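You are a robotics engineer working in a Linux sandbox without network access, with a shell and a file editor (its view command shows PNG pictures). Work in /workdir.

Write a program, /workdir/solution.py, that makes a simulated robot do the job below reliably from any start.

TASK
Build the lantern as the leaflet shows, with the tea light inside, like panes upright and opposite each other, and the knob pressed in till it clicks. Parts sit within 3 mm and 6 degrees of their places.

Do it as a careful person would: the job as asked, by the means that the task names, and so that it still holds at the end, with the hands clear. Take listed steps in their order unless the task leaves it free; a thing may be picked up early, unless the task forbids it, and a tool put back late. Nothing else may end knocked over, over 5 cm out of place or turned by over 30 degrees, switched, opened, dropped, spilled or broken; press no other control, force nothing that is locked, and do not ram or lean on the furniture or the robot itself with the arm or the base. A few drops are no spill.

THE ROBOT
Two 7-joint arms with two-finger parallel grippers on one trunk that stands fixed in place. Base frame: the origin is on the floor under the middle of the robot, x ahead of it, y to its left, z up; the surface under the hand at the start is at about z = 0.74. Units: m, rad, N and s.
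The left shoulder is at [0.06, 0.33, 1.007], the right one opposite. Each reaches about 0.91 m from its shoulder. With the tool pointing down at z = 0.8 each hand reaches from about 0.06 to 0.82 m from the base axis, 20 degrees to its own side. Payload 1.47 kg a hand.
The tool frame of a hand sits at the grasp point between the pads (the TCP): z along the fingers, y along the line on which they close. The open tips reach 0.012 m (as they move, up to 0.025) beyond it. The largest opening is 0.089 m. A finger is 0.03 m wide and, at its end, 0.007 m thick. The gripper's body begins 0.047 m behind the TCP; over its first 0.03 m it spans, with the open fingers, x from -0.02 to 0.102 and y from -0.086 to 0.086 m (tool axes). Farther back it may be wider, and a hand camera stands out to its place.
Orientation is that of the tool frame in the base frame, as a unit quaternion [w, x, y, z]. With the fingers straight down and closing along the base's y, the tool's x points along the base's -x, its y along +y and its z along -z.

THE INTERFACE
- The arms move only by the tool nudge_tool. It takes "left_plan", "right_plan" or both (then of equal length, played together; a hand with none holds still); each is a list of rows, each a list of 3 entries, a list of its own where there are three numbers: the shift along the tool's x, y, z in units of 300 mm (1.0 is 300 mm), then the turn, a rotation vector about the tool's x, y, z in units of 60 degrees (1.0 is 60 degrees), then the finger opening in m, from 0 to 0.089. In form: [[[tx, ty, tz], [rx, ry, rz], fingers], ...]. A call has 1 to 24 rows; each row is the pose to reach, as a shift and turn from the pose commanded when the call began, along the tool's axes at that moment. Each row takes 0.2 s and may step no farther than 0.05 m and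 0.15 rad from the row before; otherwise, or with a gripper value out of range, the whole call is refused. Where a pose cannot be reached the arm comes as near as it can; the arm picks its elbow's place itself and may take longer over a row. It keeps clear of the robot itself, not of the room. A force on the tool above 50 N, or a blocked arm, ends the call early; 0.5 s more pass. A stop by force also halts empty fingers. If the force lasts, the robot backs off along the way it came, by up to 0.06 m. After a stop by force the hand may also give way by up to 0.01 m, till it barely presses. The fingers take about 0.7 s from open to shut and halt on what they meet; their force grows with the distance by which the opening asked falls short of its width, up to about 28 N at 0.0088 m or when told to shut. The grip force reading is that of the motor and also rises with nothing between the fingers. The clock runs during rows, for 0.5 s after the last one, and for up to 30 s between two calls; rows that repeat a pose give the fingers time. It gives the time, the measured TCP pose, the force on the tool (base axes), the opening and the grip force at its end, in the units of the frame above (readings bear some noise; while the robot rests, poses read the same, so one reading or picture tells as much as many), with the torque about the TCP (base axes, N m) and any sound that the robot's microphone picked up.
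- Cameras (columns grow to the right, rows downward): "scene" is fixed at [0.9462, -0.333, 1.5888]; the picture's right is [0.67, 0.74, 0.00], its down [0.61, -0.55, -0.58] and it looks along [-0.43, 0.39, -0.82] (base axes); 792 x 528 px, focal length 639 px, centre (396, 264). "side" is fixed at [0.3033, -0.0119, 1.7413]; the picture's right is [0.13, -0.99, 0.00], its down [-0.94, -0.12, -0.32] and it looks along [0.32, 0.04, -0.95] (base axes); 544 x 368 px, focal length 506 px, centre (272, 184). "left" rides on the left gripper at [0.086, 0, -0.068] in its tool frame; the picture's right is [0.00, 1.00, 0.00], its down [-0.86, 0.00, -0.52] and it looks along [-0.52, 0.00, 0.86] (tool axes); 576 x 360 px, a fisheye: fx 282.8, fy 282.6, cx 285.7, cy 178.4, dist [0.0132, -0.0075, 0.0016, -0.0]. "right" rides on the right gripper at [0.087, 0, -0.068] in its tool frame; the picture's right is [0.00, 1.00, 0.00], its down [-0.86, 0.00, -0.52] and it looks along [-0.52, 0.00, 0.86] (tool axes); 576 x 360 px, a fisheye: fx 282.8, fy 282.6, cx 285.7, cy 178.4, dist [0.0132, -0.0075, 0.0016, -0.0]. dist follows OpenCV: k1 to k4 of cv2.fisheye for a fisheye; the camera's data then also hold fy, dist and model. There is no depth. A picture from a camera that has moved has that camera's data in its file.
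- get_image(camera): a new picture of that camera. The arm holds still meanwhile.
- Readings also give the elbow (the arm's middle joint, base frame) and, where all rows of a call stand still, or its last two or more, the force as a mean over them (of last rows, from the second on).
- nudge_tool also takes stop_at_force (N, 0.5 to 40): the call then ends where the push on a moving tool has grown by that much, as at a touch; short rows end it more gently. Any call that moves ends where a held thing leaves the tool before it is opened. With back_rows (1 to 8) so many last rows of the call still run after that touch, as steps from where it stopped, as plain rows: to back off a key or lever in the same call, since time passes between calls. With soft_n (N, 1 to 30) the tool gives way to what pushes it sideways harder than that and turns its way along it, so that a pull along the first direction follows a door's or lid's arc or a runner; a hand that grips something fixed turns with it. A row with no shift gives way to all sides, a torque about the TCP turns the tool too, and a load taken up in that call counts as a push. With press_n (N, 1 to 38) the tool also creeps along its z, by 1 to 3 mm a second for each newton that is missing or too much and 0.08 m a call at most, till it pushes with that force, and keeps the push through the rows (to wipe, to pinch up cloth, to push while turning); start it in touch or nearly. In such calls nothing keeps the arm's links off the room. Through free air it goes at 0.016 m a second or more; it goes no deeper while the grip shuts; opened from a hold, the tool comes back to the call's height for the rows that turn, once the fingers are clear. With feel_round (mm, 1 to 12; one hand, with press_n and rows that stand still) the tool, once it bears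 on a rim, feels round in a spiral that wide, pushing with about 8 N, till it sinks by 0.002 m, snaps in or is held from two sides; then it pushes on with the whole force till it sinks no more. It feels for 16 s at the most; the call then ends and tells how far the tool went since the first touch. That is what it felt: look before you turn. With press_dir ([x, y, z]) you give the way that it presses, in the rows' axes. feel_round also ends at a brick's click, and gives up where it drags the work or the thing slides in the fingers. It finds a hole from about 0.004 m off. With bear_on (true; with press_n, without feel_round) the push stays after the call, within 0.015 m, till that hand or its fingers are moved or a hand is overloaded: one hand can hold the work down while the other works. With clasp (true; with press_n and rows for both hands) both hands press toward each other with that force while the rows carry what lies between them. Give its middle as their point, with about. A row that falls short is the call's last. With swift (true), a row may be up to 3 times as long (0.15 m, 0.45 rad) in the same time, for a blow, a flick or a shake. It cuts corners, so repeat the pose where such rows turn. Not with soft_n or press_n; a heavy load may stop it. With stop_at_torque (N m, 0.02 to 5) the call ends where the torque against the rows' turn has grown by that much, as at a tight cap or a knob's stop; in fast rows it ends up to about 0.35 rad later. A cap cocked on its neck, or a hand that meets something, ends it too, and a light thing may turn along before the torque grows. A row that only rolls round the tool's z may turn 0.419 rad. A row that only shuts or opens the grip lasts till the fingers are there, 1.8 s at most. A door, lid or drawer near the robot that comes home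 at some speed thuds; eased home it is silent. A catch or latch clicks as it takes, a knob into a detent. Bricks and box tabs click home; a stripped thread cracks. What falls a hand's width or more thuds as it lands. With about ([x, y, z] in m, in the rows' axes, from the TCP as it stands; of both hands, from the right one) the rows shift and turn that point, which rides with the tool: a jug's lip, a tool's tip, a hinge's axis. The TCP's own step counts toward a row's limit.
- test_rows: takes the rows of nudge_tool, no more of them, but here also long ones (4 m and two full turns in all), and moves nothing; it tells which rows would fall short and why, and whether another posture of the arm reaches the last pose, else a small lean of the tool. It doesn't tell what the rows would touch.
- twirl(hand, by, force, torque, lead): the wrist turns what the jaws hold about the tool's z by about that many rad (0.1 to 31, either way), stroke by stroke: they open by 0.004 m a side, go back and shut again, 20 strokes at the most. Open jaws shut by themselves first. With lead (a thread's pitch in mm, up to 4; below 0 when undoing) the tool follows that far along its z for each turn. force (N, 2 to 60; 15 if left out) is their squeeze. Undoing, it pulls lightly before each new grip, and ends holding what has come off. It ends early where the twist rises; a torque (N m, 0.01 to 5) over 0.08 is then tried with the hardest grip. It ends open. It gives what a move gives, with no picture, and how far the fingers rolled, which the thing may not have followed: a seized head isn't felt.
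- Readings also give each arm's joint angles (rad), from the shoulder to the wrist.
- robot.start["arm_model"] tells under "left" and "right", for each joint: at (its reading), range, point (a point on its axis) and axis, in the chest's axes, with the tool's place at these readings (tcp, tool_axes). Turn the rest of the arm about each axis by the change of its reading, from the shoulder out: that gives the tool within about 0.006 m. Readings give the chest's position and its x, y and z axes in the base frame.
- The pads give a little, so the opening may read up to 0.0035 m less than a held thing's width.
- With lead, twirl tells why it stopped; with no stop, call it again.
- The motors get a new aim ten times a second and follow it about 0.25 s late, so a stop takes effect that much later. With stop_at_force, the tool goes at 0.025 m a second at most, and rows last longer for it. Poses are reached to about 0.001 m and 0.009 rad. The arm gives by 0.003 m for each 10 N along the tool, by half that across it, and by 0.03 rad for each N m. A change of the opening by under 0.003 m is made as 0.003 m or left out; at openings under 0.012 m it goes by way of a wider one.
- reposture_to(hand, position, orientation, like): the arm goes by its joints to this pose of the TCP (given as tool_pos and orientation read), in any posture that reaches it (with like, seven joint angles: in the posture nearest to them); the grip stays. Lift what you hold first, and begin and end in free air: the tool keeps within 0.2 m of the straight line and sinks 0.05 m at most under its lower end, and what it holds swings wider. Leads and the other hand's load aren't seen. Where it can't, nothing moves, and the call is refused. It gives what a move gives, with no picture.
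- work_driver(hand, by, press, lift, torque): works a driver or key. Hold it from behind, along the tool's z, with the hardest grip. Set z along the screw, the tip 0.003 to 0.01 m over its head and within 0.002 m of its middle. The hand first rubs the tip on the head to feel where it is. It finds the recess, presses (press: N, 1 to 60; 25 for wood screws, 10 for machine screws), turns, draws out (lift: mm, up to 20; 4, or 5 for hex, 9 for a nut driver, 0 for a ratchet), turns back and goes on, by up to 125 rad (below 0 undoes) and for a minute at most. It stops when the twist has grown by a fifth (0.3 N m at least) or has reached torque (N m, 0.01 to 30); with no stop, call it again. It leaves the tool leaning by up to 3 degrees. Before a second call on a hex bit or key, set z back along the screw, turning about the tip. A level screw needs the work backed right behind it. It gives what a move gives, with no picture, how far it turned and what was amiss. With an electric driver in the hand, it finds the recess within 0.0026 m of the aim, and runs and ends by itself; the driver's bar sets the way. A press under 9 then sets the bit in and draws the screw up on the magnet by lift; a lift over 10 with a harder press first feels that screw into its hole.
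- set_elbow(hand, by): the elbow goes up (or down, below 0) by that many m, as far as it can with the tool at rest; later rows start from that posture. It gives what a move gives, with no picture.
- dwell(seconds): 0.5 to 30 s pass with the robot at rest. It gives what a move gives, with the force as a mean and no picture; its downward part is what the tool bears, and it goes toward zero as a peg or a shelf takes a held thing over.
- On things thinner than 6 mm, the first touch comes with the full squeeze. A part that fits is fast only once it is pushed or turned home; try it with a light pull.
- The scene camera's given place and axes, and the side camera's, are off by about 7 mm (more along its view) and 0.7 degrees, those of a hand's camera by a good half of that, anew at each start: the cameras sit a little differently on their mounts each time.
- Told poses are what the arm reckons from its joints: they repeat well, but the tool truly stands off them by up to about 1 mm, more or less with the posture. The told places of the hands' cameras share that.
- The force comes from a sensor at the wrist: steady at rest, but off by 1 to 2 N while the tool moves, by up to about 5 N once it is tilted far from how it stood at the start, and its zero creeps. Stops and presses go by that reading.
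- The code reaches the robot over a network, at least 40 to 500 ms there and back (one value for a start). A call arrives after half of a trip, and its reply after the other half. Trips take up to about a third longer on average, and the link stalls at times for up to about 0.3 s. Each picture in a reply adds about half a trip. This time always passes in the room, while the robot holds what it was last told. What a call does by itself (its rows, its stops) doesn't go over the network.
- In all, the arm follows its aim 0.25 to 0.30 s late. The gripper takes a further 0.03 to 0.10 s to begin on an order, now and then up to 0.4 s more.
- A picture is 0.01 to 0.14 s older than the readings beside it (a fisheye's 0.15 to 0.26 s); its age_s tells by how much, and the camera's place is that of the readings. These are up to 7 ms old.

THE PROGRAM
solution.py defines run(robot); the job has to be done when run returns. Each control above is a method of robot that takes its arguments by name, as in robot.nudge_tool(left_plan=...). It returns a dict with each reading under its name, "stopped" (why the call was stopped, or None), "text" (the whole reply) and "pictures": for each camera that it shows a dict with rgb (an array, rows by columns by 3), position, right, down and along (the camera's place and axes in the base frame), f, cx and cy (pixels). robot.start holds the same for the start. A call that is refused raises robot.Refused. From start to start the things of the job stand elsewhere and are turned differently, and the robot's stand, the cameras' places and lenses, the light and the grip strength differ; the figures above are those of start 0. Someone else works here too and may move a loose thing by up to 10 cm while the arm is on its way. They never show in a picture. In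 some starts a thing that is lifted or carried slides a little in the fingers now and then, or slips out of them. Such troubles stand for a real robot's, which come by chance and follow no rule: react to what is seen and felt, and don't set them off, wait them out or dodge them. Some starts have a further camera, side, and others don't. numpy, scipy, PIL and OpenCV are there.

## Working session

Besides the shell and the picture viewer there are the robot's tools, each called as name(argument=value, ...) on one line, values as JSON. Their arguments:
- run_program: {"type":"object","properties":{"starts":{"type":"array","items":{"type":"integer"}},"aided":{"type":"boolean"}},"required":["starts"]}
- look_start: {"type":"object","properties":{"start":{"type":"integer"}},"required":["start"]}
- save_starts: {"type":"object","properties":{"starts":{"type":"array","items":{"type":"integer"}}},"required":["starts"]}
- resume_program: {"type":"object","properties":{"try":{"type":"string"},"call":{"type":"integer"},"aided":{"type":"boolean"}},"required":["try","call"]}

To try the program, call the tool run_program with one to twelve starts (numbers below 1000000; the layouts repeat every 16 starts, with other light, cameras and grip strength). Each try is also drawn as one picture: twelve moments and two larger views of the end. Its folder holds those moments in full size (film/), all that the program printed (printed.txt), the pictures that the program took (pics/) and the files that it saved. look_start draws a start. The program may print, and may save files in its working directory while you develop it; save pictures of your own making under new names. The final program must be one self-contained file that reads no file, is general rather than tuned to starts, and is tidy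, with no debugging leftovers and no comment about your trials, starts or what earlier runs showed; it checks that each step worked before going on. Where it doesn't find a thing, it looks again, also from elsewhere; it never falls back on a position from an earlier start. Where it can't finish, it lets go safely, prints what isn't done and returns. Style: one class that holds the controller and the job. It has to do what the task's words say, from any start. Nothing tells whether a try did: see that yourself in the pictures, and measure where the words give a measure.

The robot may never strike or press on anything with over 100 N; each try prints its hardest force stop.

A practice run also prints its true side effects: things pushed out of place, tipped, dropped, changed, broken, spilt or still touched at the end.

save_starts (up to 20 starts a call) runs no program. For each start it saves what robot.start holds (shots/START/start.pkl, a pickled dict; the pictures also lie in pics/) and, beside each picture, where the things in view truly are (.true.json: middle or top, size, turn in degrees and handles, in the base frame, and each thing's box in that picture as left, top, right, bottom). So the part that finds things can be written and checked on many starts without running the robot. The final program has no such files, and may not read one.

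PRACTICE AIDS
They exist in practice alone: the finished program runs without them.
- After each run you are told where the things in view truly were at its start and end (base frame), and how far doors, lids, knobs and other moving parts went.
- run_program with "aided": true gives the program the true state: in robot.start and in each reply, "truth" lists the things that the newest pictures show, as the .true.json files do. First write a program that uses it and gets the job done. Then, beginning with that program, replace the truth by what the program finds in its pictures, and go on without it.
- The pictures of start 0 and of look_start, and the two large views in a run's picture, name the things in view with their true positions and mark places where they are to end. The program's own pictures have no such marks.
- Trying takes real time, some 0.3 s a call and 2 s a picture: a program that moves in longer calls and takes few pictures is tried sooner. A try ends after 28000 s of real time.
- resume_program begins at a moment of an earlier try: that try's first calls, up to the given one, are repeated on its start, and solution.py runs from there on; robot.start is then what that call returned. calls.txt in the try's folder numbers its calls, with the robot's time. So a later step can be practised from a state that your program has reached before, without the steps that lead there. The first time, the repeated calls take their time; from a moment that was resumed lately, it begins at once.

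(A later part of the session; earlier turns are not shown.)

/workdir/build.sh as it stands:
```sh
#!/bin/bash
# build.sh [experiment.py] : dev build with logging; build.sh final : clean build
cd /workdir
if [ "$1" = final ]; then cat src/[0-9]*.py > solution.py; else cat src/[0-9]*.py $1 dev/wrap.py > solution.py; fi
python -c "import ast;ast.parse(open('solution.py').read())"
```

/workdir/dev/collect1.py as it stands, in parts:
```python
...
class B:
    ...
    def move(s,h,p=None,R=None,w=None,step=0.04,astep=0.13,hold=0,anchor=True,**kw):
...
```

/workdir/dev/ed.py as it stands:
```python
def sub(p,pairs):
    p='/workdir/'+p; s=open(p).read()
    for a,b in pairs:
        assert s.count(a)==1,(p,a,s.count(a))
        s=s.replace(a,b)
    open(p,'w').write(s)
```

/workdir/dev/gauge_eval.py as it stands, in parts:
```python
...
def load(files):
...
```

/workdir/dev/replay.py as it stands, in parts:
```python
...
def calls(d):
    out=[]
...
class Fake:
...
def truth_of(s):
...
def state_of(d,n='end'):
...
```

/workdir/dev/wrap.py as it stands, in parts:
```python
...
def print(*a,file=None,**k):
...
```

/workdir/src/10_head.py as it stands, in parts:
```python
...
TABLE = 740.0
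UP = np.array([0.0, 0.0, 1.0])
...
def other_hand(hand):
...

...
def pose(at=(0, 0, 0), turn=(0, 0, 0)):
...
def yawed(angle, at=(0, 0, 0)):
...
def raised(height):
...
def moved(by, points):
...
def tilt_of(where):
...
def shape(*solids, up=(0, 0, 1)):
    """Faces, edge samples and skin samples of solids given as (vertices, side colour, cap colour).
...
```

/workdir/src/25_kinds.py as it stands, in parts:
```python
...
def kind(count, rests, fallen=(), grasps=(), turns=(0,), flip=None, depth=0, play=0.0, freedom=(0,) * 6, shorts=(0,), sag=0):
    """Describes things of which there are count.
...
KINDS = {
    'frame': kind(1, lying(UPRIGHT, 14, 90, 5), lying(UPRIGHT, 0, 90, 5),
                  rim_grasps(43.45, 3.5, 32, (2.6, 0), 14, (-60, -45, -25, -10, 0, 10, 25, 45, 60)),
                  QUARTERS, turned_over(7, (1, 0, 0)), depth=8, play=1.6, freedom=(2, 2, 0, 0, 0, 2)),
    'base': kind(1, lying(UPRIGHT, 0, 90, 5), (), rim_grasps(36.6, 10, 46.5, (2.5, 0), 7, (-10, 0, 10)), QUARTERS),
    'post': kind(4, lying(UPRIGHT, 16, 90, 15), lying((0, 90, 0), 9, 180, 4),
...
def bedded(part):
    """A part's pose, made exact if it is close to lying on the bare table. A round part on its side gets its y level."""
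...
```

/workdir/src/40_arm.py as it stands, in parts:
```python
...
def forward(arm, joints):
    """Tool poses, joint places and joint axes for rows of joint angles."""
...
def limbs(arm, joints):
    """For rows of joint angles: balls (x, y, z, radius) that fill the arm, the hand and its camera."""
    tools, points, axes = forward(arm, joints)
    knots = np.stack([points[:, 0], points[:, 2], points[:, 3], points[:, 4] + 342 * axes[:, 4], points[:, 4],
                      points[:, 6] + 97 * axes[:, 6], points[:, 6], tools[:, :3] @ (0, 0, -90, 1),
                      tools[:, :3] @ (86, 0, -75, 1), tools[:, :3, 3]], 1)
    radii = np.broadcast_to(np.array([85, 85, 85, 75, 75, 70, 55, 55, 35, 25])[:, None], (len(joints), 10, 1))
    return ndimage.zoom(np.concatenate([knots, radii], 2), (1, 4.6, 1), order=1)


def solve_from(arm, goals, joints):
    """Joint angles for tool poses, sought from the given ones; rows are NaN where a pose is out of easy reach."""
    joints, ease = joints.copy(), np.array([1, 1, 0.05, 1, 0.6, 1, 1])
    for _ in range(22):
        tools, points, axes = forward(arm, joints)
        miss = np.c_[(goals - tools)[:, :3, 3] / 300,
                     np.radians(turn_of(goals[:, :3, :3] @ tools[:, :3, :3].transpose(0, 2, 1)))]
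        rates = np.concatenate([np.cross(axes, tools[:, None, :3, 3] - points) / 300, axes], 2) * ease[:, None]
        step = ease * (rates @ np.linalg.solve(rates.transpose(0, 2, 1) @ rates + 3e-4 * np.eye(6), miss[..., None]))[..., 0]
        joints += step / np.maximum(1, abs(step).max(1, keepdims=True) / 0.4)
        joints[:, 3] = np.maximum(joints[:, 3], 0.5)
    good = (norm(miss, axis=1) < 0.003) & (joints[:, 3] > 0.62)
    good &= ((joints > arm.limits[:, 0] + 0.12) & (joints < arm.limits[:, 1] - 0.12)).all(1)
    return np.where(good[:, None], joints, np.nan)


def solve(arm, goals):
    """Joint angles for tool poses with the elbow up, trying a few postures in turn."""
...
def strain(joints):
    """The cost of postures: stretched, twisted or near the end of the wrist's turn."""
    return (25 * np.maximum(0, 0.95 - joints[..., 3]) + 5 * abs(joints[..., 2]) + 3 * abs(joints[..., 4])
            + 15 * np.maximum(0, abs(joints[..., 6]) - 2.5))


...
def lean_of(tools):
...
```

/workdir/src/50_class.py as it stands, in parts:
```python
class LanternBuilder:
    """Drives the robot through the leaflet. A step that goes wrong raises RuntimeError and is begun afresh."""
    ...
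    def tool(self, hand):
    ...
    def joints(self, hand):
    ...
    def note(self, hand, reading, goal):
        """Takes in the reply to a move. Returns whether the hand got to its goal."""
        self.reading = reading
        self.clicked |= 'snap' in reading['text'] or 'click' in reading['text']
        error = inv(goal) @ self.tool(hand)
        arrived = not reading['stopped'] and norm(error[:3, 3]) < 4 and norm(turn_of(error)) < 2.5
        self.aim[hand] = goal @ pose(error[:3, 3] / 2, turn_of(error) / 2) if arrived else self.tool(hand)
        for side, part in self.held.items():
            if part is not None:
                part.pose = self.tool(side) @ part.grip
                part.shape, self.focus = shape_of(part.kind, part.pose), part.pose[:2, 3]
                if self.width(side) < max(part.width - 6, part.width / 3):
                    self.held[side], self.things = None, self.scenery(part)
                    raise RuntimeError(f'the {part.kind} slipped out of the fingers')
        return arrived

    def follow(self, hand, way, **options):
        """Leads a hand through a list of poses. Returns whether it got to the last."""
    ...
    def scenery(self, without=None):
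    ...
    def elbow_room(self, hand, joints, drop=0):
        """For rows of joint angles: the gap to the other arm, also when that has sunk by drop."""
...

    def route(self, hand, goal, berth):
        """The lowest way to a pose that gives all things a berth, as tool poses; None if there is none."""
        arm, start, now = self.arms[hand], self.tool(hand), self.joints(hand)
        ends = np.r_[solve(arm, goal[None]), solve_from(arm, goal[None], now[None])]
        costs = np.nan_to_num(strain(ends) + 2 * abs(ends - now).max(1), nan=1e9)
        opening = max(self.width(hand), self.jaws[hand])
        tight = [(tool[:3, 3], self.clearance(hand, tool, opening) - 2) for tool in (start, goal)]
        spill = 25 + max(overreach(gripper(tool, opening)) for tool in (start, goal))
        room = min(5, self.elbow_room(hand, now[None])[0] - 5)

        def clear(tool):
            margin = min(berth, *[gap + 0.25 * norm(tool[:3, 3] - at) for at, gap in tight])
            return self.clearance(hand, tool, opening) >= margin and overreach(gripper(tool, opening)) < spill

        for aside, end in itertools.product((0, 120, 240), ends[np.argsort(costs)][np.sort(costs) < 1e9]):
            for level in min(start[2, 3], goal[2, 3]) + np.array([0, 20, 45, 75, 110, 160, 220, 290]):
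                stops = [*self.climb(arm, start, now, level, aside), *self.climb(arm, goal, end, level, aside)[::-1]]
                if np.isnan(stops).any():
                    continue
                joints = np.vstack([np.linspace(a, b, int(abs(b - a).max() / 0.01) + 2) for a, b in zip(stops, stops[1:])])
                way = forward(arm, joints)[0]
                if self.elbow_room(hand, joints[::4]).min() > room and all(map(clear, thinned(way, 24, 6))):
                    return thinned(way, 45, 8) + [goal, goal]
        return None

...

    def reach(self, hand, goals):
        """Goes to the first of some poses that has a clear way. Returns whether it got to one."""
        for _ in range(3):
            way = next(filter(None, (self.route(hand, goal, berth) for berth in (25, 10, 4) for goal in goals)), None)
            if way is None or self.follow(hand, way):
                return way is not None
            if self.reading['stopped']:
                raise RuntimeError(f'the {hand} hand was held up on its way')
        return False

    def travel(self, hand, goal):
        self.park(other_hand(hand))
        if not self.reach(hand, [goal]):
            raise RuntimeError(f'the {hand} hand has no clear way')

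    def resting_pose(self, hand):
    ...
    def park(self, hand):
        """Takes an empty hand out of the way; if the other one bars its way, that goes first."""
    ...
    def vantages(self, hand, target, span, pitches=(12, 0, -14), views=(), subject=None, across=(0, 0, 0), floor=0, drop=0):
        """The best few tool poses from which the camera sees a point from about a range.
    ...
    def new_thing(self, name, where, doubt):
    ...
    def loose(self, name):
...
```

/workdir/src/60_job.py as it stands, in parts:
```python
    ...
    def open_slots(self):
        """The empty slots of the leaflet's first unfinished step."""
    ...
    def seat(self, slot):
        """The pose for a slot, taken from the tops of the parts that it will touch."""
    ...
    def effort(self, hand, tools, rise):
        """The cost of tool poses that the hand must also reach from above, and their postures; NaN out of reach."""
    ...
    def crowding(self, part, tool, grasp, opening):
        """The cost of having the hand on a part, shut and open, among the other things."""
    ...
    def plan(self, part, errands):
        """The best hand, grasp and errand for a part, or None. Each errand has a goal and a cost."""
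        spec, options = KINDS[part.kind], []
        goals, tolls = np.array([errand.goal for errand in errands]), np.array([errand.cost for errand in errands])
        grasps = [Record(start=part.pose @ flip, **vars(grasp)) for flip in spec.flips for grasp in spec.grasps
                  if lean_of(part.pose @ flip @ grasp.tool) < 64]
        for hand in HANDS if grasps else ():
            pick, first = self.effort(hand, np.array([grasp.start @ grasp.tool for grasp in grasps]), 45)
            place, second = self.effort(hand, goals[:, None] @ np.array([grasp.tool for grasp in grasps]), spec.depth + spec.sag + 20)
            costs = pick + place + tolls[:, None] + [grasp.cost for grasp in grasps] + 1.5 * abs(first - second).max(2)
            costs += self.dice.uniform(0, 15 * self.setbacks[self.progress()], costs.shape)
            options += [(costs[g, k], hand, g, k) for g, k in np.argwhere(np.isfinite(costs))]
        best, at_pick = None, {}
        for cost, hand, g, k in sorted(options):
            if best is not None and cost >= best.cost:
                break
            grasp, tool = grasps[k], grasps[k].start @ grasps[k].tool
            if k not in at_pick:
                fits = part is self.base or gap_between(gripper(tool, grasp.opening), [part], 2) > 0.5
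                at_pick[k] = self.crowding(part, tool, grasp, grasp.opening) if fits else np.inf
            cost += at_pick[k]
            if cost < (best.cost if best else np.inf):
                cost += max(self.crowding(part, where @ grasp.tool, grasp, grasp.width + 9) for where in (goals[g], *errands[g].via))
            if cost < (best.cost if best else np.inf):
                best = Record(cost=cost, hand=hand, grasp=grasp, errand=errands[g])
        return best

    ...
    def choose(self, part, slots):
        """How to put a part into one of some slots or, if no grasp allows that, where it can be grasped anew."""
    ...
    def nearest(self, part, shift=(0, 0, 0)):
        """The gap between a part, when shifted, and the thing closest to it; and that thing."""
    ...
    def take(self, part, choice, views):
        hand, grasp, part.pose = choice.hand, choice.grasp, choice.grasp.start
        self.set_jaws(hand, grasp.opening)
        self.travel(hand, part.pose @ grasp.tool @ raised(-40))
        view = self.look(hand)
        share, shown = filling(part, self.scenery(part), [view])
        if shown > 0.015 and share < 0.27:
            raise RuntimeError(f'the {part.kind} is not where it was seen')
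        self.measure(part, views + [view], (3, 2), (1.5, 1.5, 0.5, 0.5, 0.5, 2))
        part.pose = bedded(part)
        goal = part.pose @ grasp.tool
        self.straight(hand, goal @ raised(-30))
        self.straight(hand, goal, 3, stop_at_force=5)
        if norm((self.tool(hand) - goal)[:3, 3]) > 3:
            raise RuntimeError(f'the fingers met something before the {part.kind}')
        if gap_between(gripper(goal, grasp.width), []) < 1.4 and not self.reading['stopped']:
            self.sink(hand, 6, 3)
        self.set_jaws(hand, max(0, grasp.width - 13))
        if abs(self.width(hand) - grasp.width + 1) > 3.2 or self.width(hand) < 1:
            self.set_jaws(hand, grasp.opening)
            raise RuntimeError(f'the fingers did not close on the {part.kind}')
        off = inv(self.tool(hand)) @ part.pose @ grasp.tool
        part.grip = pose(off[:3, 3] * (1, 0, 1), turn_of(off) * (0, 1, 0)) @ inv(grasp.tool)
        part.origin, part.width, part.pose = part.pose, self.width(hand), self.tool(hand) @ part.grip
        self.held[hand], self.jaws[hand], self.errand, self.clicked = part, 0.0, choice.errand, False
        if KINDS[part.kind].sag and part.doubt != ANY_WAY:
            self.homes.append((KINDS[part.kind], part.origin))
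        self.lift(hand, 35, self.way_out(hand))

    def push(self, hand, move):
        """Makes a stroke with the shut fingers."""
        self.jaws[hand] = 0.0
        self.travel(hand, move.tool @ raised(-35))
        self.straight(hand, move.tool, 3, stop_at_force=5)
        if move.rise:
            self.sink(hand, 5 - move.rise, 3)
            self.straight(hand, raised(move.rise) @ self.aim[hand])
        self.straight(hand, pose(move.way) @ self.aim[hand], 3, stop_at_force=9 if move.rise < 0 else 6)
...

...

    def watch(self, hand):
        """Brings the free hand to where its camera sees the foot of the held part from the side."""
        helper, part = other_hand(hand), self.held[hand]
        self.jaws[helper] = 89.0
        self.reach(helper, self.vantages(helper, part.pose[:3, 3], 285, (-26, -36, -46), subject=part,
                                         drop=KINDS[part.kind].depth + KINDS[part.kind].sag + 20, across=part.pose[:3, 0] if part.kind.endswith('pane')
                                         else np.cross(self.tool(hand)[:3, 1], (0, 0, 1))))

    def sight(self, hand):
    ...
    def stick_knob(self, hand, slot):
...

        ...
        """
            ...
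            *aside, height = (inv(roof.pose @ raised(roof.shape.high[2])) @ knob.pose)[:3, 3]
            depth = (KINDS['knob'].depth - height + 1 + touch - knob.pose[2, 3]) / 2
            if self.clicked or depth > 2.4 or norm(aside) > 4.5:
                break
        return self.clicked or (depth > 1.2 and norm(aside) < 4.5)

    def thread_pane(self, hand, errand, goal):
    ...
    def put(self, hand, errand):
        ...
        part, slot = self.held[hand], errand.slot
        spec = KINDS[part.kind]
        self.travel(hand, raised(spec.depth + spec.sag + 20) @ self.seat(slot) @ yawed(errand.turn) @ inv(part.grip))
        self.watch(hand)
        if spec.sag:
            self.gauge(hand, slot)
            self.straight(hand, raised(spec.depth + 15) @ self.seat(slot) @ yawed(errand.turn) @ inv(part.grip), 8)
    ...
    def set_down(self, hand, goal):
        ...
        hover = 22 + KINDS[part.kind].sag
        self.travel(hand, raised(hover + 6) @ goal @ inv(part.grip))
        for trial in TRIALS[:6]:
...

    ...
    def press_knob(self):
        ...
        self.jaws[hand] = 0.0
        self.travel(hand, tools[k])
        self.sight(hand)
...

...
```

View /workdir/view/a.png

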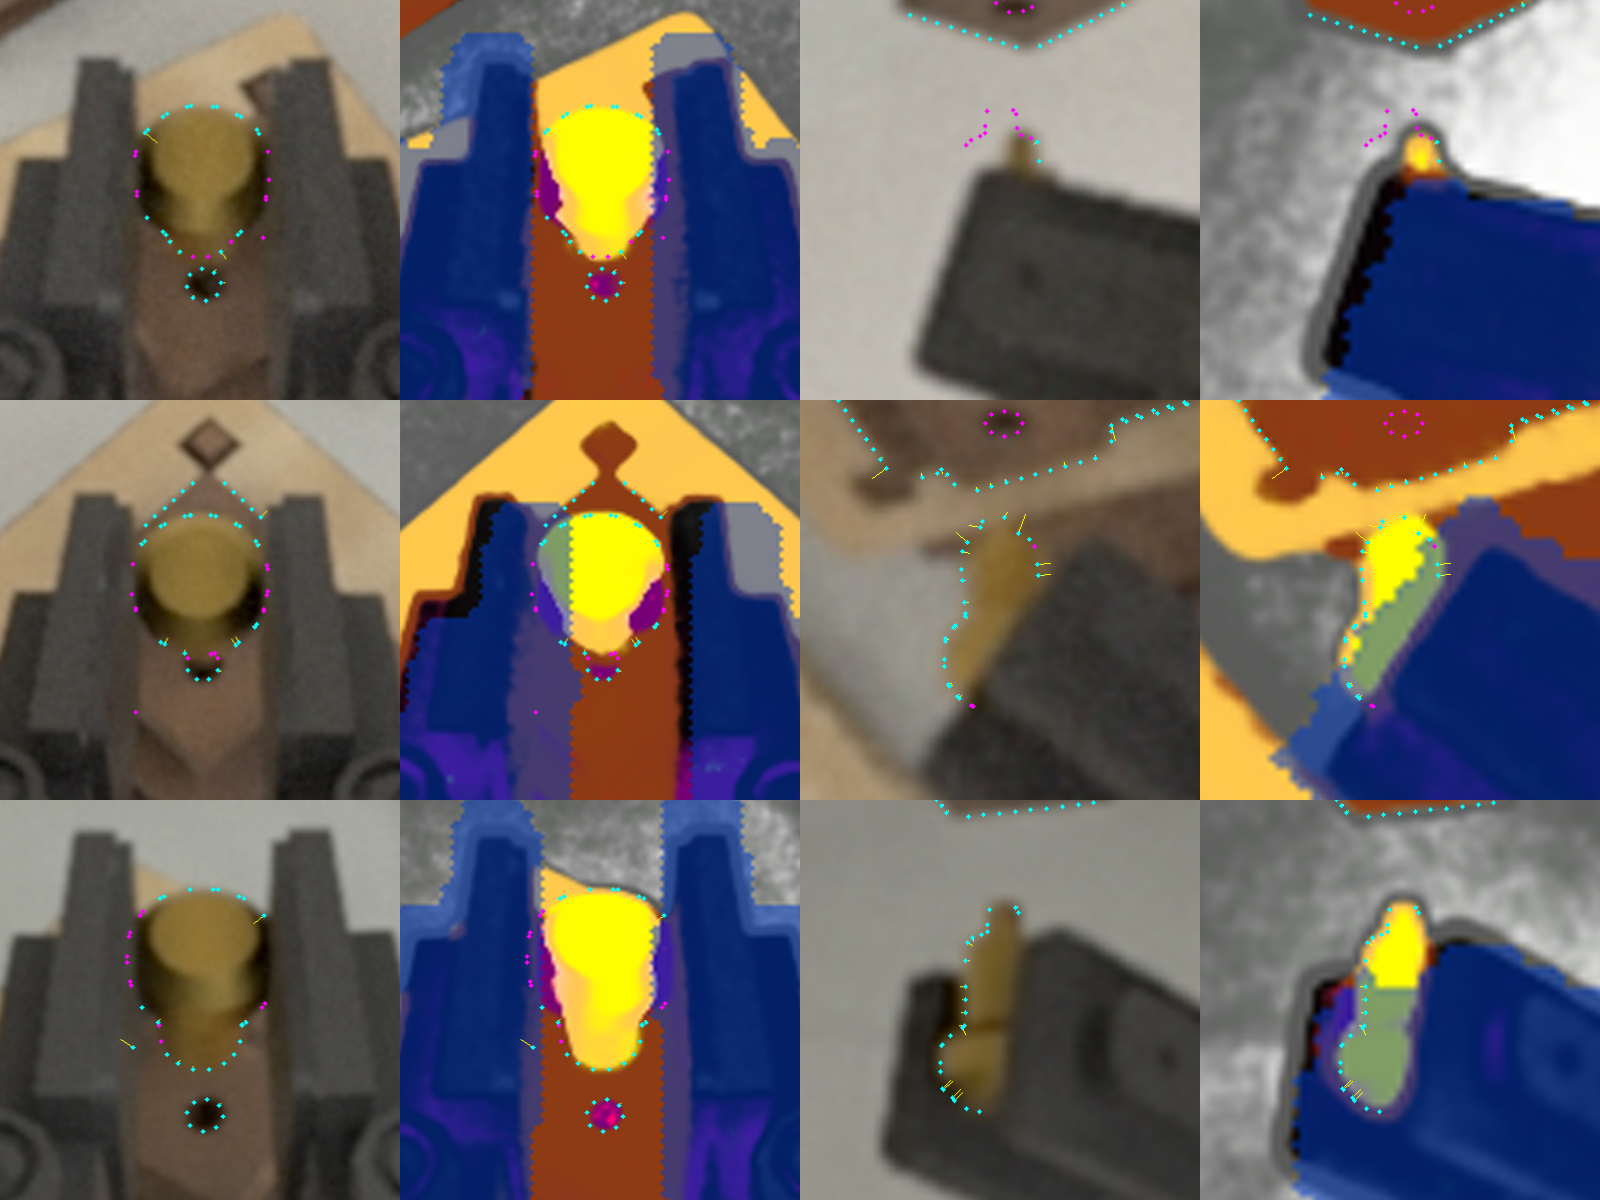

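```bash
cd /workdir/dev; cat > e.py <<'E'
from ed import sub
sub('src/40_arm.py',[
("""    tools, points, axes = forward(arm, joints)
    knots = np.stack([""","""    tools, points, axes = forward(arm, joints)
    axes *= -np.sign(arm.axes[0, 2])
    knots = np.stack(["""),
('''    """For rows of joint angles: balls (x, y, z, radius) that fill the arm, the hand and its camera."""''',
 '''    """For rows of joint angles: balls (x, y, z, radius) that fill the arm, the hand and its camera.

    The arms are mirror images, so their axes point opposite ways.
    """'''),
('''def solve_from(arm, goals, joints):''','''def headroom(arm, joints, obstacles, drop=0):
    """For rows of joint angles: the gap from forearm and wrist, when sunk by drop, to the table and to some things."""
    balls = limbs(arm, joints)[:, 15:26] - (0, 0, drop, 0)
    points = np.vstack([moved(thing.pose, thing.shape.skin[:40]) for thing in obstacles])
    gaps = np.minimum(norm(balls[:, :, None, :3] - points, axis=-1).min(2), balls[..., 2] - TABLE - 25)
    return (gaps - balls[..., 3]).min(1)


def solve_from(arm, goals, joints):'''),
("""    return (25 * np.maximum(0, 0.95 - joints[..., 3]) + 5 * abs(joints[..., 2]) + 3 * abs(joints[..., 4])
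            + 15 * np.maximum(0, abs(joints[..., 6]) - 2.5))""","""    return (25 * np.maximum(0, 0.95 - joints[..., 3]) + 5 * abs(joints[..., 2]) + 3 * abs(joints[..., 4])
            + 15 * np.maximum(0, -joints[..., 5]) + 15 * np.maximum(0, abs(joints[..., 6]) - 2.5))"""),
("stretched, twisted or near the end of the wrist's turn.","stretched, twisted, bent back or near the end of the wrist's turn."),
])
sub('src/50_class.py',[
('''    def route(self, hand, goal, berth):
        """The lowest way to a pose that gives all things a berth, as tool poses; None if there is none."""
        arm, start, now = self.arms[hand], self.tool(hand), self.joints(hand)
        ends = np.r_[solve(arm, goal[None]), solve_from(arm, goal[None], now[None])]
        costs = np.nan_to_num(strain(ends) + 2 * abs(ends - now).max(1), nan=1e9)
''','''    def route(self, hand, goal, berth, drop):
        """The lowest way to a pose that gives all things a berth and leaves the arm room to sink by drop; or None."""
        arm, start, now, obstacles = self.arms[hand], self.tool(hand), self.joints(hand), self.obstacles(hand)
        ends = np.r_[solve(arm, goal[None]), solve_from(arm, goal[None], now[None])]
        costs = np.nan_to_num(strain(ends) + 2 * abs(ends - now).max(1), nan=1e9)
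        costs[headroom(arm, np.nan_to_num(ends), obstacles, drop) < 5] = 1e9
'''),
("""        room = min(5, self.elbow_room(hand, now[None])[0] - 5)

""","""
        def room(joints):
            return np.minimum(self.elbow_room(hand, joints), headroom(arm, joints, obstacles)).min()

"""),
("if self.elbow_room(hand, joints[::4]).min() > room and all","if room(joints[::4]) > min(5, room(now[None]) - 5) and all"),
("    def reach(self, hand, goals):","    def reach(self, hand, goals, drop=0):"),
("self.route(hand, goal, berth) for","self.route(hand, goal, berth, drop) for"),
('''    def travel(self, hand, goal):
        self.park(other_hand(hand))
        if not self.reach(hand, [goal]):
            raise RuntimeError(f'the {hand} hand has no clear way')
''','''    def travel(self, hand, goal, drop):
        """Goes to a pose from which the hand is to sink by drop."""
        self.park(other_hand(hand))
        if not self.reach(hand, [goal], drop) or headroom(self.arms[hand], self.joints(hand)[None], self.obstacles(hand), drop) < -5:
            raise RuntimeError(f'the {hand} hand has no clear way')
'''),
("""                    raise RuntimeError(f'the {part.kind} slipped out of the fingers')
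""","""                    raise RuntimeError(f'the {part.kind} slipped out of the fingers')
        if 'blocked' in str(reading['stopped']):
            raise RuntimeError(f'the {hand} arm was blocked')
"""),
])
sub('src/60_job.py',[
("""            options += [(costs[g, k], hand, g, k) for g, k in np.argwhere(np.isfinite(costs))]
        best, at_pick = None, {}
        for cost, hand, g, k in sorted(options):
""","""            options += [(costs[g, k], hand, g, k, first[k], second[g, k]) for g, k in np.argwhere(np.isfinite(costs))]
        best, at_pick = None, {}
        for cost, hand, g, k, *postures in sorted(options):
"""),
("""            if cost < (best.cost if best else np.inf):
                best = Record(""","""            if cost < (best.cost if best else np.inf) and headroom(self.arms[hand], np.array(postures), self.scenery(part)).min() > 12:
                best = Record("""),
("self.travel(hand, part.pose @ grasp.tool @ raised(-40))","self.travel(hand, part.pose @ grasp.tool @ raised(-40), 35)"),
("self.travel(hand, move.tool @ raised(-35))","self.travel(hand, move.tool @ raised(-35), 35)"),
("""        spec = KINDS[part.kind]
        self.travel(hand, raised(spec.depth + spec.sag + 20) @ self.seat(slot) @ yawed(errand.turn) @ inv(part.grip))
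        self.watch(hand)
""","""        spec = KINDS[part.kind]
        hover = spec.depth + spec.sag + 20
        self.travel(hand, raised(hover) @ self.seat(slot) @ yawed(errand.turn) @ inv(part.grip), hover - errand.short)
        self.watch(hand, hover)
"""),
("self.travel(hand, raised(hover + 6) @ goal @ inv(part.grip))","self.travel(hand, raised(hover + 6) @ goal @ inv(part.grip), hover + 6)"),
("self.travel(hand, tools[k])","self.travel(hand, tools[k], 20)"),
('''    def watch(self, hand):
        """Brings the free hand to where its camera sees the foot of the held part from the side."""
        helper, part = other_hand(hand), self.held[hand]
        self.jaws[helper] = 89.0
        self.reach(helper, self.vantages(helper, part.pose[:3, 3], 285, (-26, -36, -46), subject=part,
                                         drop=KINDS[part.kind].depth + KINDS[part.kind].sag + 20, across=part.pose[:3, 0] if part.kind.endswith('pane')
                                         else np.cross(self.tool(hand)[:3, 1], (0, 0, 1))))
''','''    def watch(self, hand, drop):
        """Brings the free hand to where its camera sees the foot of the held part from the side; a knob, between the fingers."""
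        helper, part = other_hand(hand), self.held[hand]
        across = part.pose[:3, 0] if part.kind.endswith('pane') else np.cross(self.tool(hand)[:3, 1], UP) * (part.kind != 'knob')
        self.jaws[helper] = 89.0
        self.reach(helper, self.vantages(helper, part.pose[:3, 3], 285, (-26, -36, -46), subject=part, across=across, drop=drop))
'''),
("""            depth = (KINDS['knob'].depth - height + 1 + touch - knob.pose[2, 3]) / 2
            if self.clicked or depth > 2.4 or norm(aside) > 4.5:
                break
        return self.clicked or (depth > 1.2 and norm(aside) < 4.5)
""","""            depth, true = min(KINDS['knob'].depth - height, 1 + touch - knob.pose[2, 3]), norm(aside) < 4 and tilt_of(knob.pose) < 12
            if self.clicked or depth > 2.2 or not true:
                break
        return self.clicked or (depth > 1.3 and true)
"""),
])
E
python e.py; cat > e2.py <<'E'
from replay import *
b=state_of('029_start87',125); C=calls('/workdir/runs/029_start87')
for n in (144,148,358):
    h='right' if n<300 else 'left'; j=np.array(C[n][2][h+'_joint angles']); print(n,headroom(b.arms[h],j[None],b.things),limbs(b.arms[h],j[None])[0][[15,20,25]].round())
T=b.tool
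post=min(b.loose('post'),key=lambda p:p.pose[2,2]); t=time.time(); c=b.choose(post,b.open_slots()); print(time.time()-t,c.hand,c.cost,lean_of(c.grasp.start@c.grasp.tool),lean_of(c.errand.goal@c.grasp.tool),solve(b.arms[c.hand],(c.errand.goal@c.grasp.tool)[None]))
E
OMP_NUM_THREADS=1 python e2.py; cat t7.py | head -40; cat coverage.py | head -60
```

```text
144 [-8.6] [[ 413. -318. 1110.   75.]
 [ 356. -129.  831.   75.]
 [ 375. -168.  894.   70.]]
148 [-19.96] [[ 418. -320. 1096.   75.]
 [ 355. -128.  820.   75.]
 [ 374. -168.  882.   70.]]
358 [25.16] [[ 214.   67. 1225.   75.]
 [ 245.  -98.  927.   75.]
 [ 262. -130.  860.   70.]]
0.9596996307373047 left 75.21269717165741 0.6778543052592404 90.07047734082326 [[ 1.17  0.76 -0.    1.9  -1.51  1.6   2.66]]
from replay import *
for s in map(int,sys.argv[1:]):
    st=pickle.load(open(f'/workdir/shots/{s}/start.pkl','rb')); b=LanternBuilder(Fake(st))
    b.things=truth_of(s)
    for t in b.things: t.doubt=None
    b.base=[t for t in b.things if t.kind=='base'][0]
    out=f'{s}: base {b.base.pose[:2,3].round()}'
    b.examine=lambda p:[]
    def take(part,c,views):
        global out
        out+=f' [{part.kind} -> {c.errand.goal[:2,3].round()} {turn_of(inv(part.pose)@c.errand.goal)[2]:.0f} {c.hand[0]}{c.cost:.0f}]'; part.pose=c.errand.goal
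    b.take=take; t0=time.time()
    for _ in range(5):
        if not b.settled: b.settle_base()
    out+=f' {time.time()-t0:.0f}s'
    for sl in b.slots:
        name=sl.kind
        if not b.loose(name): out+=f' {name}:unseen'; part=b.new_thing(name,None,None); c=None
        else:
            part=min(b.loose(name),key=lambda thing:min(b.stretch(h,thing.pose[:3,3]) for h in HANDS)); c=1
        goals=b.errands_to(b.open_slots(),KINDS[name].turns)
        if c:
            c=b.plan(part,goals)
            out+=f' {name[:2]}:'+(f'{c.hand[0]}{c.cost:.0f}/{lean_of(c.grasp.start@c.grasp.tool):.0f}/{c.grasp.width:.0f}' if c else 'NONE')
        x=(c.errand if c else goals[0]).slot; x.part=part; part.pose=b.base.pose@x.pose
    print(out,f'{time.time()-t0:.0f}s',flush=True)
# coverage.py KINDREGEX LAYOUT... : what does the planner make of the fallen parts?
from dropsim import *
import re,collections
def cases(rx,layouts):
    for s in layouts:
        if not os.path.exists(f'/workdir/dev/drops/{s}.pkl'): continue
        for e in pickle.load(open(f'/workdir/dev/drops/{s}.pkl','rb')):
            if not re.search(rx,LEAFLET[e['i']][0]): continue
            for j,p in enumerate(e['poses']):
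                if moved(p,SHAPES[LEAFLET[e['i']][0]].middle)[2]<TABLE-3: continue
                yield f"{s}.{e['i']}.{j}",e,p
def setup(e,p):
    b,k=thaw(e['s'],e['blob']); part=b.things[e['index']]; part.pose=p; part.doubt=ANY_WAY; part.pose=bedded(part); part.shape=shape_of(part.kind,part.pose); return b,k,part
def case(id_):
    s,i,j=map(int,id_.split('.')); e=[e for e in pickle.load(open(f'/workdir/dev/drops/{s}.pkl','rb')) if e['i']==i][0]; return setup(e,e['poses'][j])
def where(b,part):
    m=moved(part.pose,part.shape.middle); pts=moved(part.pose,part.shape.skin)
    on=sorted({t.kind+('*' if among(t,b.lantern()) else '') for t in b.scenery(part) if distance(t.shape,moved(inv(t.pose),pts)).min()<2.5})
    return f"tilt {tilt_of(part.pose):.0f} z {m[2]-TABLE:.0f} on {','.join(on)}"
if __name__=='__main__':
    C=collections.Counter()
    for id_ in sys.argv[1:] if sys.argv[1][0].isdigit() else [c[0] for c in cases(sys.argv[1],map(int,sys.argv[2:]))]:
        b,k,part=case(id_); t0=time.time(); slots=b.open_slots()
        if any(b.sitting(part,sl) is not None for sl in slots): r='sits'
        else:
            c=b.choose(part,slots)
            sv=None if c else b.plan_shove(part)
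            r=('direct' if c.errand.slot else 'detour') if c else f"{'drag' if sv[1].rise<0 else 'shove'} {norm(sv[1].way):.0f} lean {lean_of(sv[1].tool):.0f}" if sv else 'NONE'
            if c: r+=f' {c.cost:.0f} w{c.grasp.width:.0f}'
        C[part.kind[-4:],r.split()[0]]+=1
        print(id_,part.kind,r,'|',where(b,part),f'{time.time()-t0:.0f}s',flush=True)
    print(sorted(C.items()))
```

```bash
cd /workdir/dev; sed -i 's/depth, true = min/depth, aligned = min/; s/or not true:/or not aligned:/; s/(depth > 1.3 and true)/(depth > 1.3 and aligned)/' ../src/60_job.py; export OMP_NUM_THREADS=1; (python t7.py 0 1 2 3 4 5 6 7 | cut -c1-260) & (python t7.py 8 9 10 11 12 13 14 15 | cut -c1-300); wait; ls drops
```

```text
0: base [594.  35.] 1s te:l1/0/38 po:l1/0/18 po:l1/0/18 po:l1/0/18 po:l3/0/18 re:r24/0/3 re:l33/10/3 gr:r23/0/3 gr:r27/0/3 fr:l1/0/32 ro:l1/0/26 kn:l105/11/18 16s
1: base [512.  87.] 1s te:l1/0/38 po:l1/0/18 po:l0/0/18 po:l3/0/18 po:l1/0/18 re:l25/0/3 re:l30/10/3 gr:r25/0/3 gr:r31/10/3 fr:l1/0/32 ro:r1/0/26 kn:l55/1/18 14s
2: base [623.   4.] 1s te:l2/0/38 po:l1/0/18 po:l1/0/18 po:l4/0/18 po:l8/10/18 re:r24/0/3 re:r38/10/3 gr:r23/0/3 gr:r30/10/3 fr:r1/0/32 ro:l1/0/26 kn:l58/1/18 15s
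3: base [479. -47.] 1s te:l1/0/38 po:l1/0/18 po:l1/0/18 po:l1/0/18 po:l3/0/18 re:r23/0/3 re:l30/10/3 gr:r23/0/3 gr:r23/0/3 fr:l2/0/32 ro:r1/0/26 kn:l61/1/18 15s
4: base [477. 169.] 1s te:l2/0/38 po:l1/0/18 po:l1/0/18 po:l2/0/18 po:l2/0/18 re:l24/0/3 re:l24/0/3 gr:r23/0/3 gr:l24/0/3 fr:l1/0/32 ro:l1/0/26 kn:l65/19/18 14s
5: base [520.  33.] 1s te:r1/0/38 po:l1/0/18 po:l1/0/18 po:l4/0/18 po:l6/0/18 re:r23/0/3 re:r23/0/3 gr:r23/0/3 gr:r24/0/3 fr:l1/0/32 ro:r1/0/26 kn:l124/1/18 15s
6: base [517.   6.] 1s te:l1/0/38 po:l1/0/18 po:l1/0/18 po:l3/0/18 po:l5/0/18 re:r23/0/3 re:r23/0/3 gr:r24/0/3 gr:r24/0/3 fr:l1/0/32 ro:l1/0/26 kn:NONE 15s
7: base [554. -28.] 1s te:l1/0/38 po:l1/0/18 po:l1/0/18 po:l1/0/18 po:l5/0/18 re:r24/0/3 re:r24/0/3 gr:r23/0/3 gr:r23/0/3 fr:l1/0/32 ro:r1/0/26 kn:l63/1/18 15s
8: base [562.  26.] 1s te:l0/0/38 po:l1/0/18 po:l1/0/18 po:l2/0/18 po:l2/0/18 re:r24/0/3 re:r25/0/3 gr:r23/0/3 gr:r23/0/3 fr:l1/0/32 ro:r1/0/26 kn:l125/1/18 17s
9: base [551. -69.] 1s te:l152/15/38 po:l1/0/18 po:l1/0/18 po:l3/0/18 po:l3/0/18 re:r23/0/3 re:r23/0/3 gr:r27/0/3 gr:r28/0/3 fr:l1/0/32 ro:r1/0/26 kn:l71/9/18 15s
10: base [701. -18.] [roof -> [ 430. -255.] -0 l1] [base -> [467. -48.] 28 r2] 3s te:l0/0/38 po:l1/0/18 po:l1/0/18 po:l2/0/18 po:l2/0/18 re:r22/0/3 re:r23/0/3 gr:r24/0/3 gr:r24/0/3 fr:l1/0/32 ro:r1/0/26 kn:l56/1/18 18s
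11: base [498.  58.] 1s te:r0/0/38 po:l1/0/18 po:l1/0/18 po:l3/0/18 po:l1/0/18 re:r24/0/3 re:r24/0/3 gr:r23/0/3 gr:r23/0/3 fr:l1/0/32 ro:r1/0/26 kn:l54/1/18 16s
12: base [461. -65.] 1s te:r2/0/38 po:l1/0/18 po:l1/0/18 po:l1/0/18 po:l3/0/18 re:r24/0/3 re:r24/0/3 gr:r23/0/3 gr:r23/0/3 fr:l1/0/32 ro:r1/0/26 kn:r55/1/18 14s
13: base [522.  43.] 1s te:l1/0/38 po:l1/0/18 po:l1/0/18 po:l3/0/18 po:l2/0/18 re:r23/0/3 re:r23/0/3 gr:r24/0/3 gr:r24/0/3 fr:r1/0/32 ro:r1/0/26 kn:l63/1/18 15s
14: base [678.   6.] [base -> [527. -36.] -0 l1] 2s te:l0/0/38 po:l1/0/18 po:l1/0/18 po:l2/0/18 po:l2/0/18 re:r24/0/3 re:r24/0/3 gr:r23/0/3 gr:r23/0/3 fr:l1/0/32 ro:r1/0/26 kn:l55/1/18 15s
15: base [549. 171.] [base -> [479.  96.] 0 l0] 2s te:r1/0/38 po:l1/0/18 po:l1/0/18 po:l3/0/18 po:l5/0/18 re:l28/0/3 re:r31/10/3 gr:r23/0/3 gr:r26/0/3 fr:l1/0/32 ro:r1/0/26 kn:l55/1/18 13s
0.pkl
1.pkl
10.pkl
11.pkl
12.pkl
13.pkl
14.pkl
15.pkl
2.pkl
3.pkl
4.pkl
5.pkl
6.pkl
7.pkl
8.pkl
9.pkl
```

```bash
cd /workdir/dev; cat > t12.py <<'E'
from replay import *
for s in map(int,sys.argv[1:]):
    st=pickle.load(open(f'/workdir/shots/{s}/start.pkl','rb')); b=LanternBuilder(Fake(st))
    b.things=truth_of(s)
    for t in b.things: t.doubt=None; t.snags=0
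    b.base=[t for t in b.things if t.kind=='base'][0]
    if s in (10,14,15): b.base.pose=pose(np.r_[{10:(467,-48),14:(527,-36),15:(479,96)}[s]-b.base.pose[:2,3],0])@b.base.pose
    for sl in b.slots[:-1]:
        if b.loose(sl.kind): part=b.loose(sl.kind)[0]
        else: part=b.new_thing(sl.kind,np.eye(4),None); b.things.append(part)
        sl.part=part; part.pose=b.base.pose@sl.pose
    part=b.loose('knob')[0]; part.pose=bedded(part); out=f'{s} knob {part.pose[:2,3].round()} near {b.nearest(part)[0]:.0f} {b.nearest(part)[1].kind}'
    for _ in range(2):
        c=b.choose(part,b.open_slots())
        if c is None: out+=' NONE'; break
        T=c.errand.goal@c.grasp.tool; P=c.grasp.start@c.grasp.tool
        out+=f" | {'direct' if c.errand.slot else 'detour'} {c.hand} {c.cost:.0f} grasp{c.grasp.cost} w{c.grasp.width} pick {lean_of(P):.0f} crowd {b.crowding(part,P,c.grasp,c.grasp.opening):.0f} place {lean_of(T):.0f} cam {T[2,0]:.1f}"
        if c.errand.slot: break
        part.pose=c.errand.goal
    print(out,flush=True)
E
export OMP_NUM_THREADS=1; python t12.py 0 1 2 3 4 5 6 7 & python t12.py 8 9 10 11 12 13 14 15; wait
```

```text
0 knob [747. 434.] near 39 post block | direct left 105 grasp9 w18 pick 11 crowd 35 place 90 cam 1.0
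8 knob [704. 116.] near 23 post block | direct left 125 grasp0 w18 pick 1 crowd 0 place 80 cam -1.0
1 knob [600. 245.] near 94 base | direct left 55 grasp0 w18 pick 1 crowd 0 place 80 cam 1.0
9 knob [773.  32.] near 141 base | direct left 71 grasp9 w18 pick 9 crowd 0 place 70 cam 0.9
2 knob [554. 213.] near 36 frame rest | direct left 58 grasp0 w18 pick 1 crowd 0 place 80 cam 1.0
10 knob [569. 165.] near 124 frame | direct left 55 grasp0 w18 pick 1 crowd 0 place 80 cam 1.0
3 knob [538. 280.] near 70 frame rest | direct left 61 grasp0 w18 pick 1 crowd 0 place 80 cam 1.0
11 knob [683.  -6.] near 54 pane block | direct left 54 grasp0 w18 pick 1 crowd 0 place 80 cam 1.0
4 knob [751. 248.] near 175 frame | direct left 65 grasp18 w18 pick 19 crowd 0 place 60 cam 0.9
12 knob [536.  85.] near 89 base | direct right 55 grasp0 w18 pick 1 crowd 0 place 80 cam 1.0
5 knob [663.  71.] near 60 base | direct left 124 grasp0 w18 pick 1 crowd 0 place 80 cam -1.0
13 knob [586. 356.] near 196 frame | direct left 63 grasp0 w18 pick 1 crowd 0 place 80 cam 1.0
14 knob [720. 269.] near 295 base | direct left 55 grasp0 w18 pick 1 crowd 0 place 80 cam 1.0
15 knob [644. 339.] near 36 frame rest | direct left 55 grasp0 w18 pick 1 crowd 0 place 80 cam 1.0
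6 knob [706.  31.] near -6 post block NONE
7 knob [584. 336.] near 247 frame | direct left 63 grasp0 w18 pick 1 crowd 0 place 80 cam 1.0
```

```bash
cd /workdir/dev; cat > e.py <<'E'
from ed import sub
sub('src/60_job.py',[
("""            place, second = self.effort(hand, goals[:, None] @ np.array([grasp.tool for grasp in grasps]), spec.depth + spec.sag + 20)
""","""            tools = goals[:, None] @ np.array([grasp.tool for grasp in grasps])
            place, second = self.effort(hand, tools, spec.depth + spec.sag + 20)
            if part.kind == 'knob':  # its hole is not to be seen with the camera underneath
                place[tools[..., 2, 0] < -0.4] = np.nan
"""),
])
E
python e.py; export OMP_NUM_THREADS=1; python t12.py 5 & python t12.py 8; wait; sed -i "s/^DRILL=dict(p={.*},done/DRILL=dict(p={'tea light':.1,'post':.3,'red pane':.1,'green pane':.1,'frame':.35,'roof':.15,'knob':0},done/" exp_drill.py; cd ..; ./build.sh dev/exp_drill.py; grep "^DRILL" solution.py
```

```text
5 knob [663.  71.] near 60 base | direct left 128 grasp18 w18 pick 21 crowd 33 place 100 cam 1.0
8 knob [704. 116.] near 23 post block | detour left 57 grasp0 w18 pick 1 crowd 0 place 1 cam -0.0 | direct left 55 grasp0 w18 pick 1 crowd 0 place 80 cam 1.0
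DRILL=dict(p={'tea light':.1,'post':.3,'red pane':.1,'green pane':.1,'frame':.35,'roof':.15,'knob':0},done=set(),rng=None)
```

```bash
cd /workdir; ls; wc -l src/*.py solution.py; cat dev/exp_drill.py | head -80; ls runs | tail -20
```

```text
build.sh
dev
pics
runs
shots
solution.py
src
start0
view
   188 src/10_head.py
    33 src/20_parts.py
   120 src/25_kinds.py
   281 src/30_vision.py
   131 src/40_arm.py
   407 src/50_class.py
   619 src/60_job.py
  1894 solution.py
  3673 total

# drop drill: opens the fingers on the way for some parts
DRILL=dict(p={'tea light':.1,'post':.3,'red pane':.1,'green pane':.1,'frame':.35,'roof':.15,'knob':0},done=set(),rng=None)
_lift=LanternBuilder.lift
def _lf(self,hand,least,*a):
    part=self.held[hand]
    if DRILL['rng'] is None: DRILL['rng']=np.random.default_rng(int(abs(self.base.pose[:2,3]).sum()*1000))
    r=DRILL['rng']
    if least and self.progress() not in DRILL['done'] and self.errand.slot is not None:
        DRILL['done'].add(self.progress())
        if r.random()<DRILL['p'].get(part.kind,0): DRILL['arm']=dict(hand=hand,skip=int(r.random()<0.75),w=part.width,kind=part.kind)
    _lift(self,hand,least,*a)
LanternBuilder.lift=_lf
def _drill(kw):
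    a=DRILL.get('arm'); plan=a and kw.get(a['hand']+'_plan')
    if not plan: return
    if a['skip']: a['skip']-=1; return
    k=int(DRILL['rng'].integers(min(2,len(plan)-1),max(3,min(14,len(plan)-3))))
    plan+=[list(plan[-1]) for _ in range(min(24-len(plan),max(0,k+8-len(plan))))]
    for row in plan[k:k+3]: row[2]=min(0.089,(a['w']+7)/1000)
    DRILL['fired']=(a['kind'],k,len(plan)); del DRILL['arm']
_adv=LanternBuilder.advance
def _ad(self):
    if self.setbacks[self.progress()]>5: self.finished=True; return
    _adv(self)
LanternBuilder.advance=_ad
024_start75
024_start76
024_start77
024_start78
024_start79
025_start80
025_start81
025_start88
025_start89
026_start81
026_start82
027_start82
028_start83
028_start84
028_start91
028_start92
029_start85
029_start86
029_start87
029_start90
```

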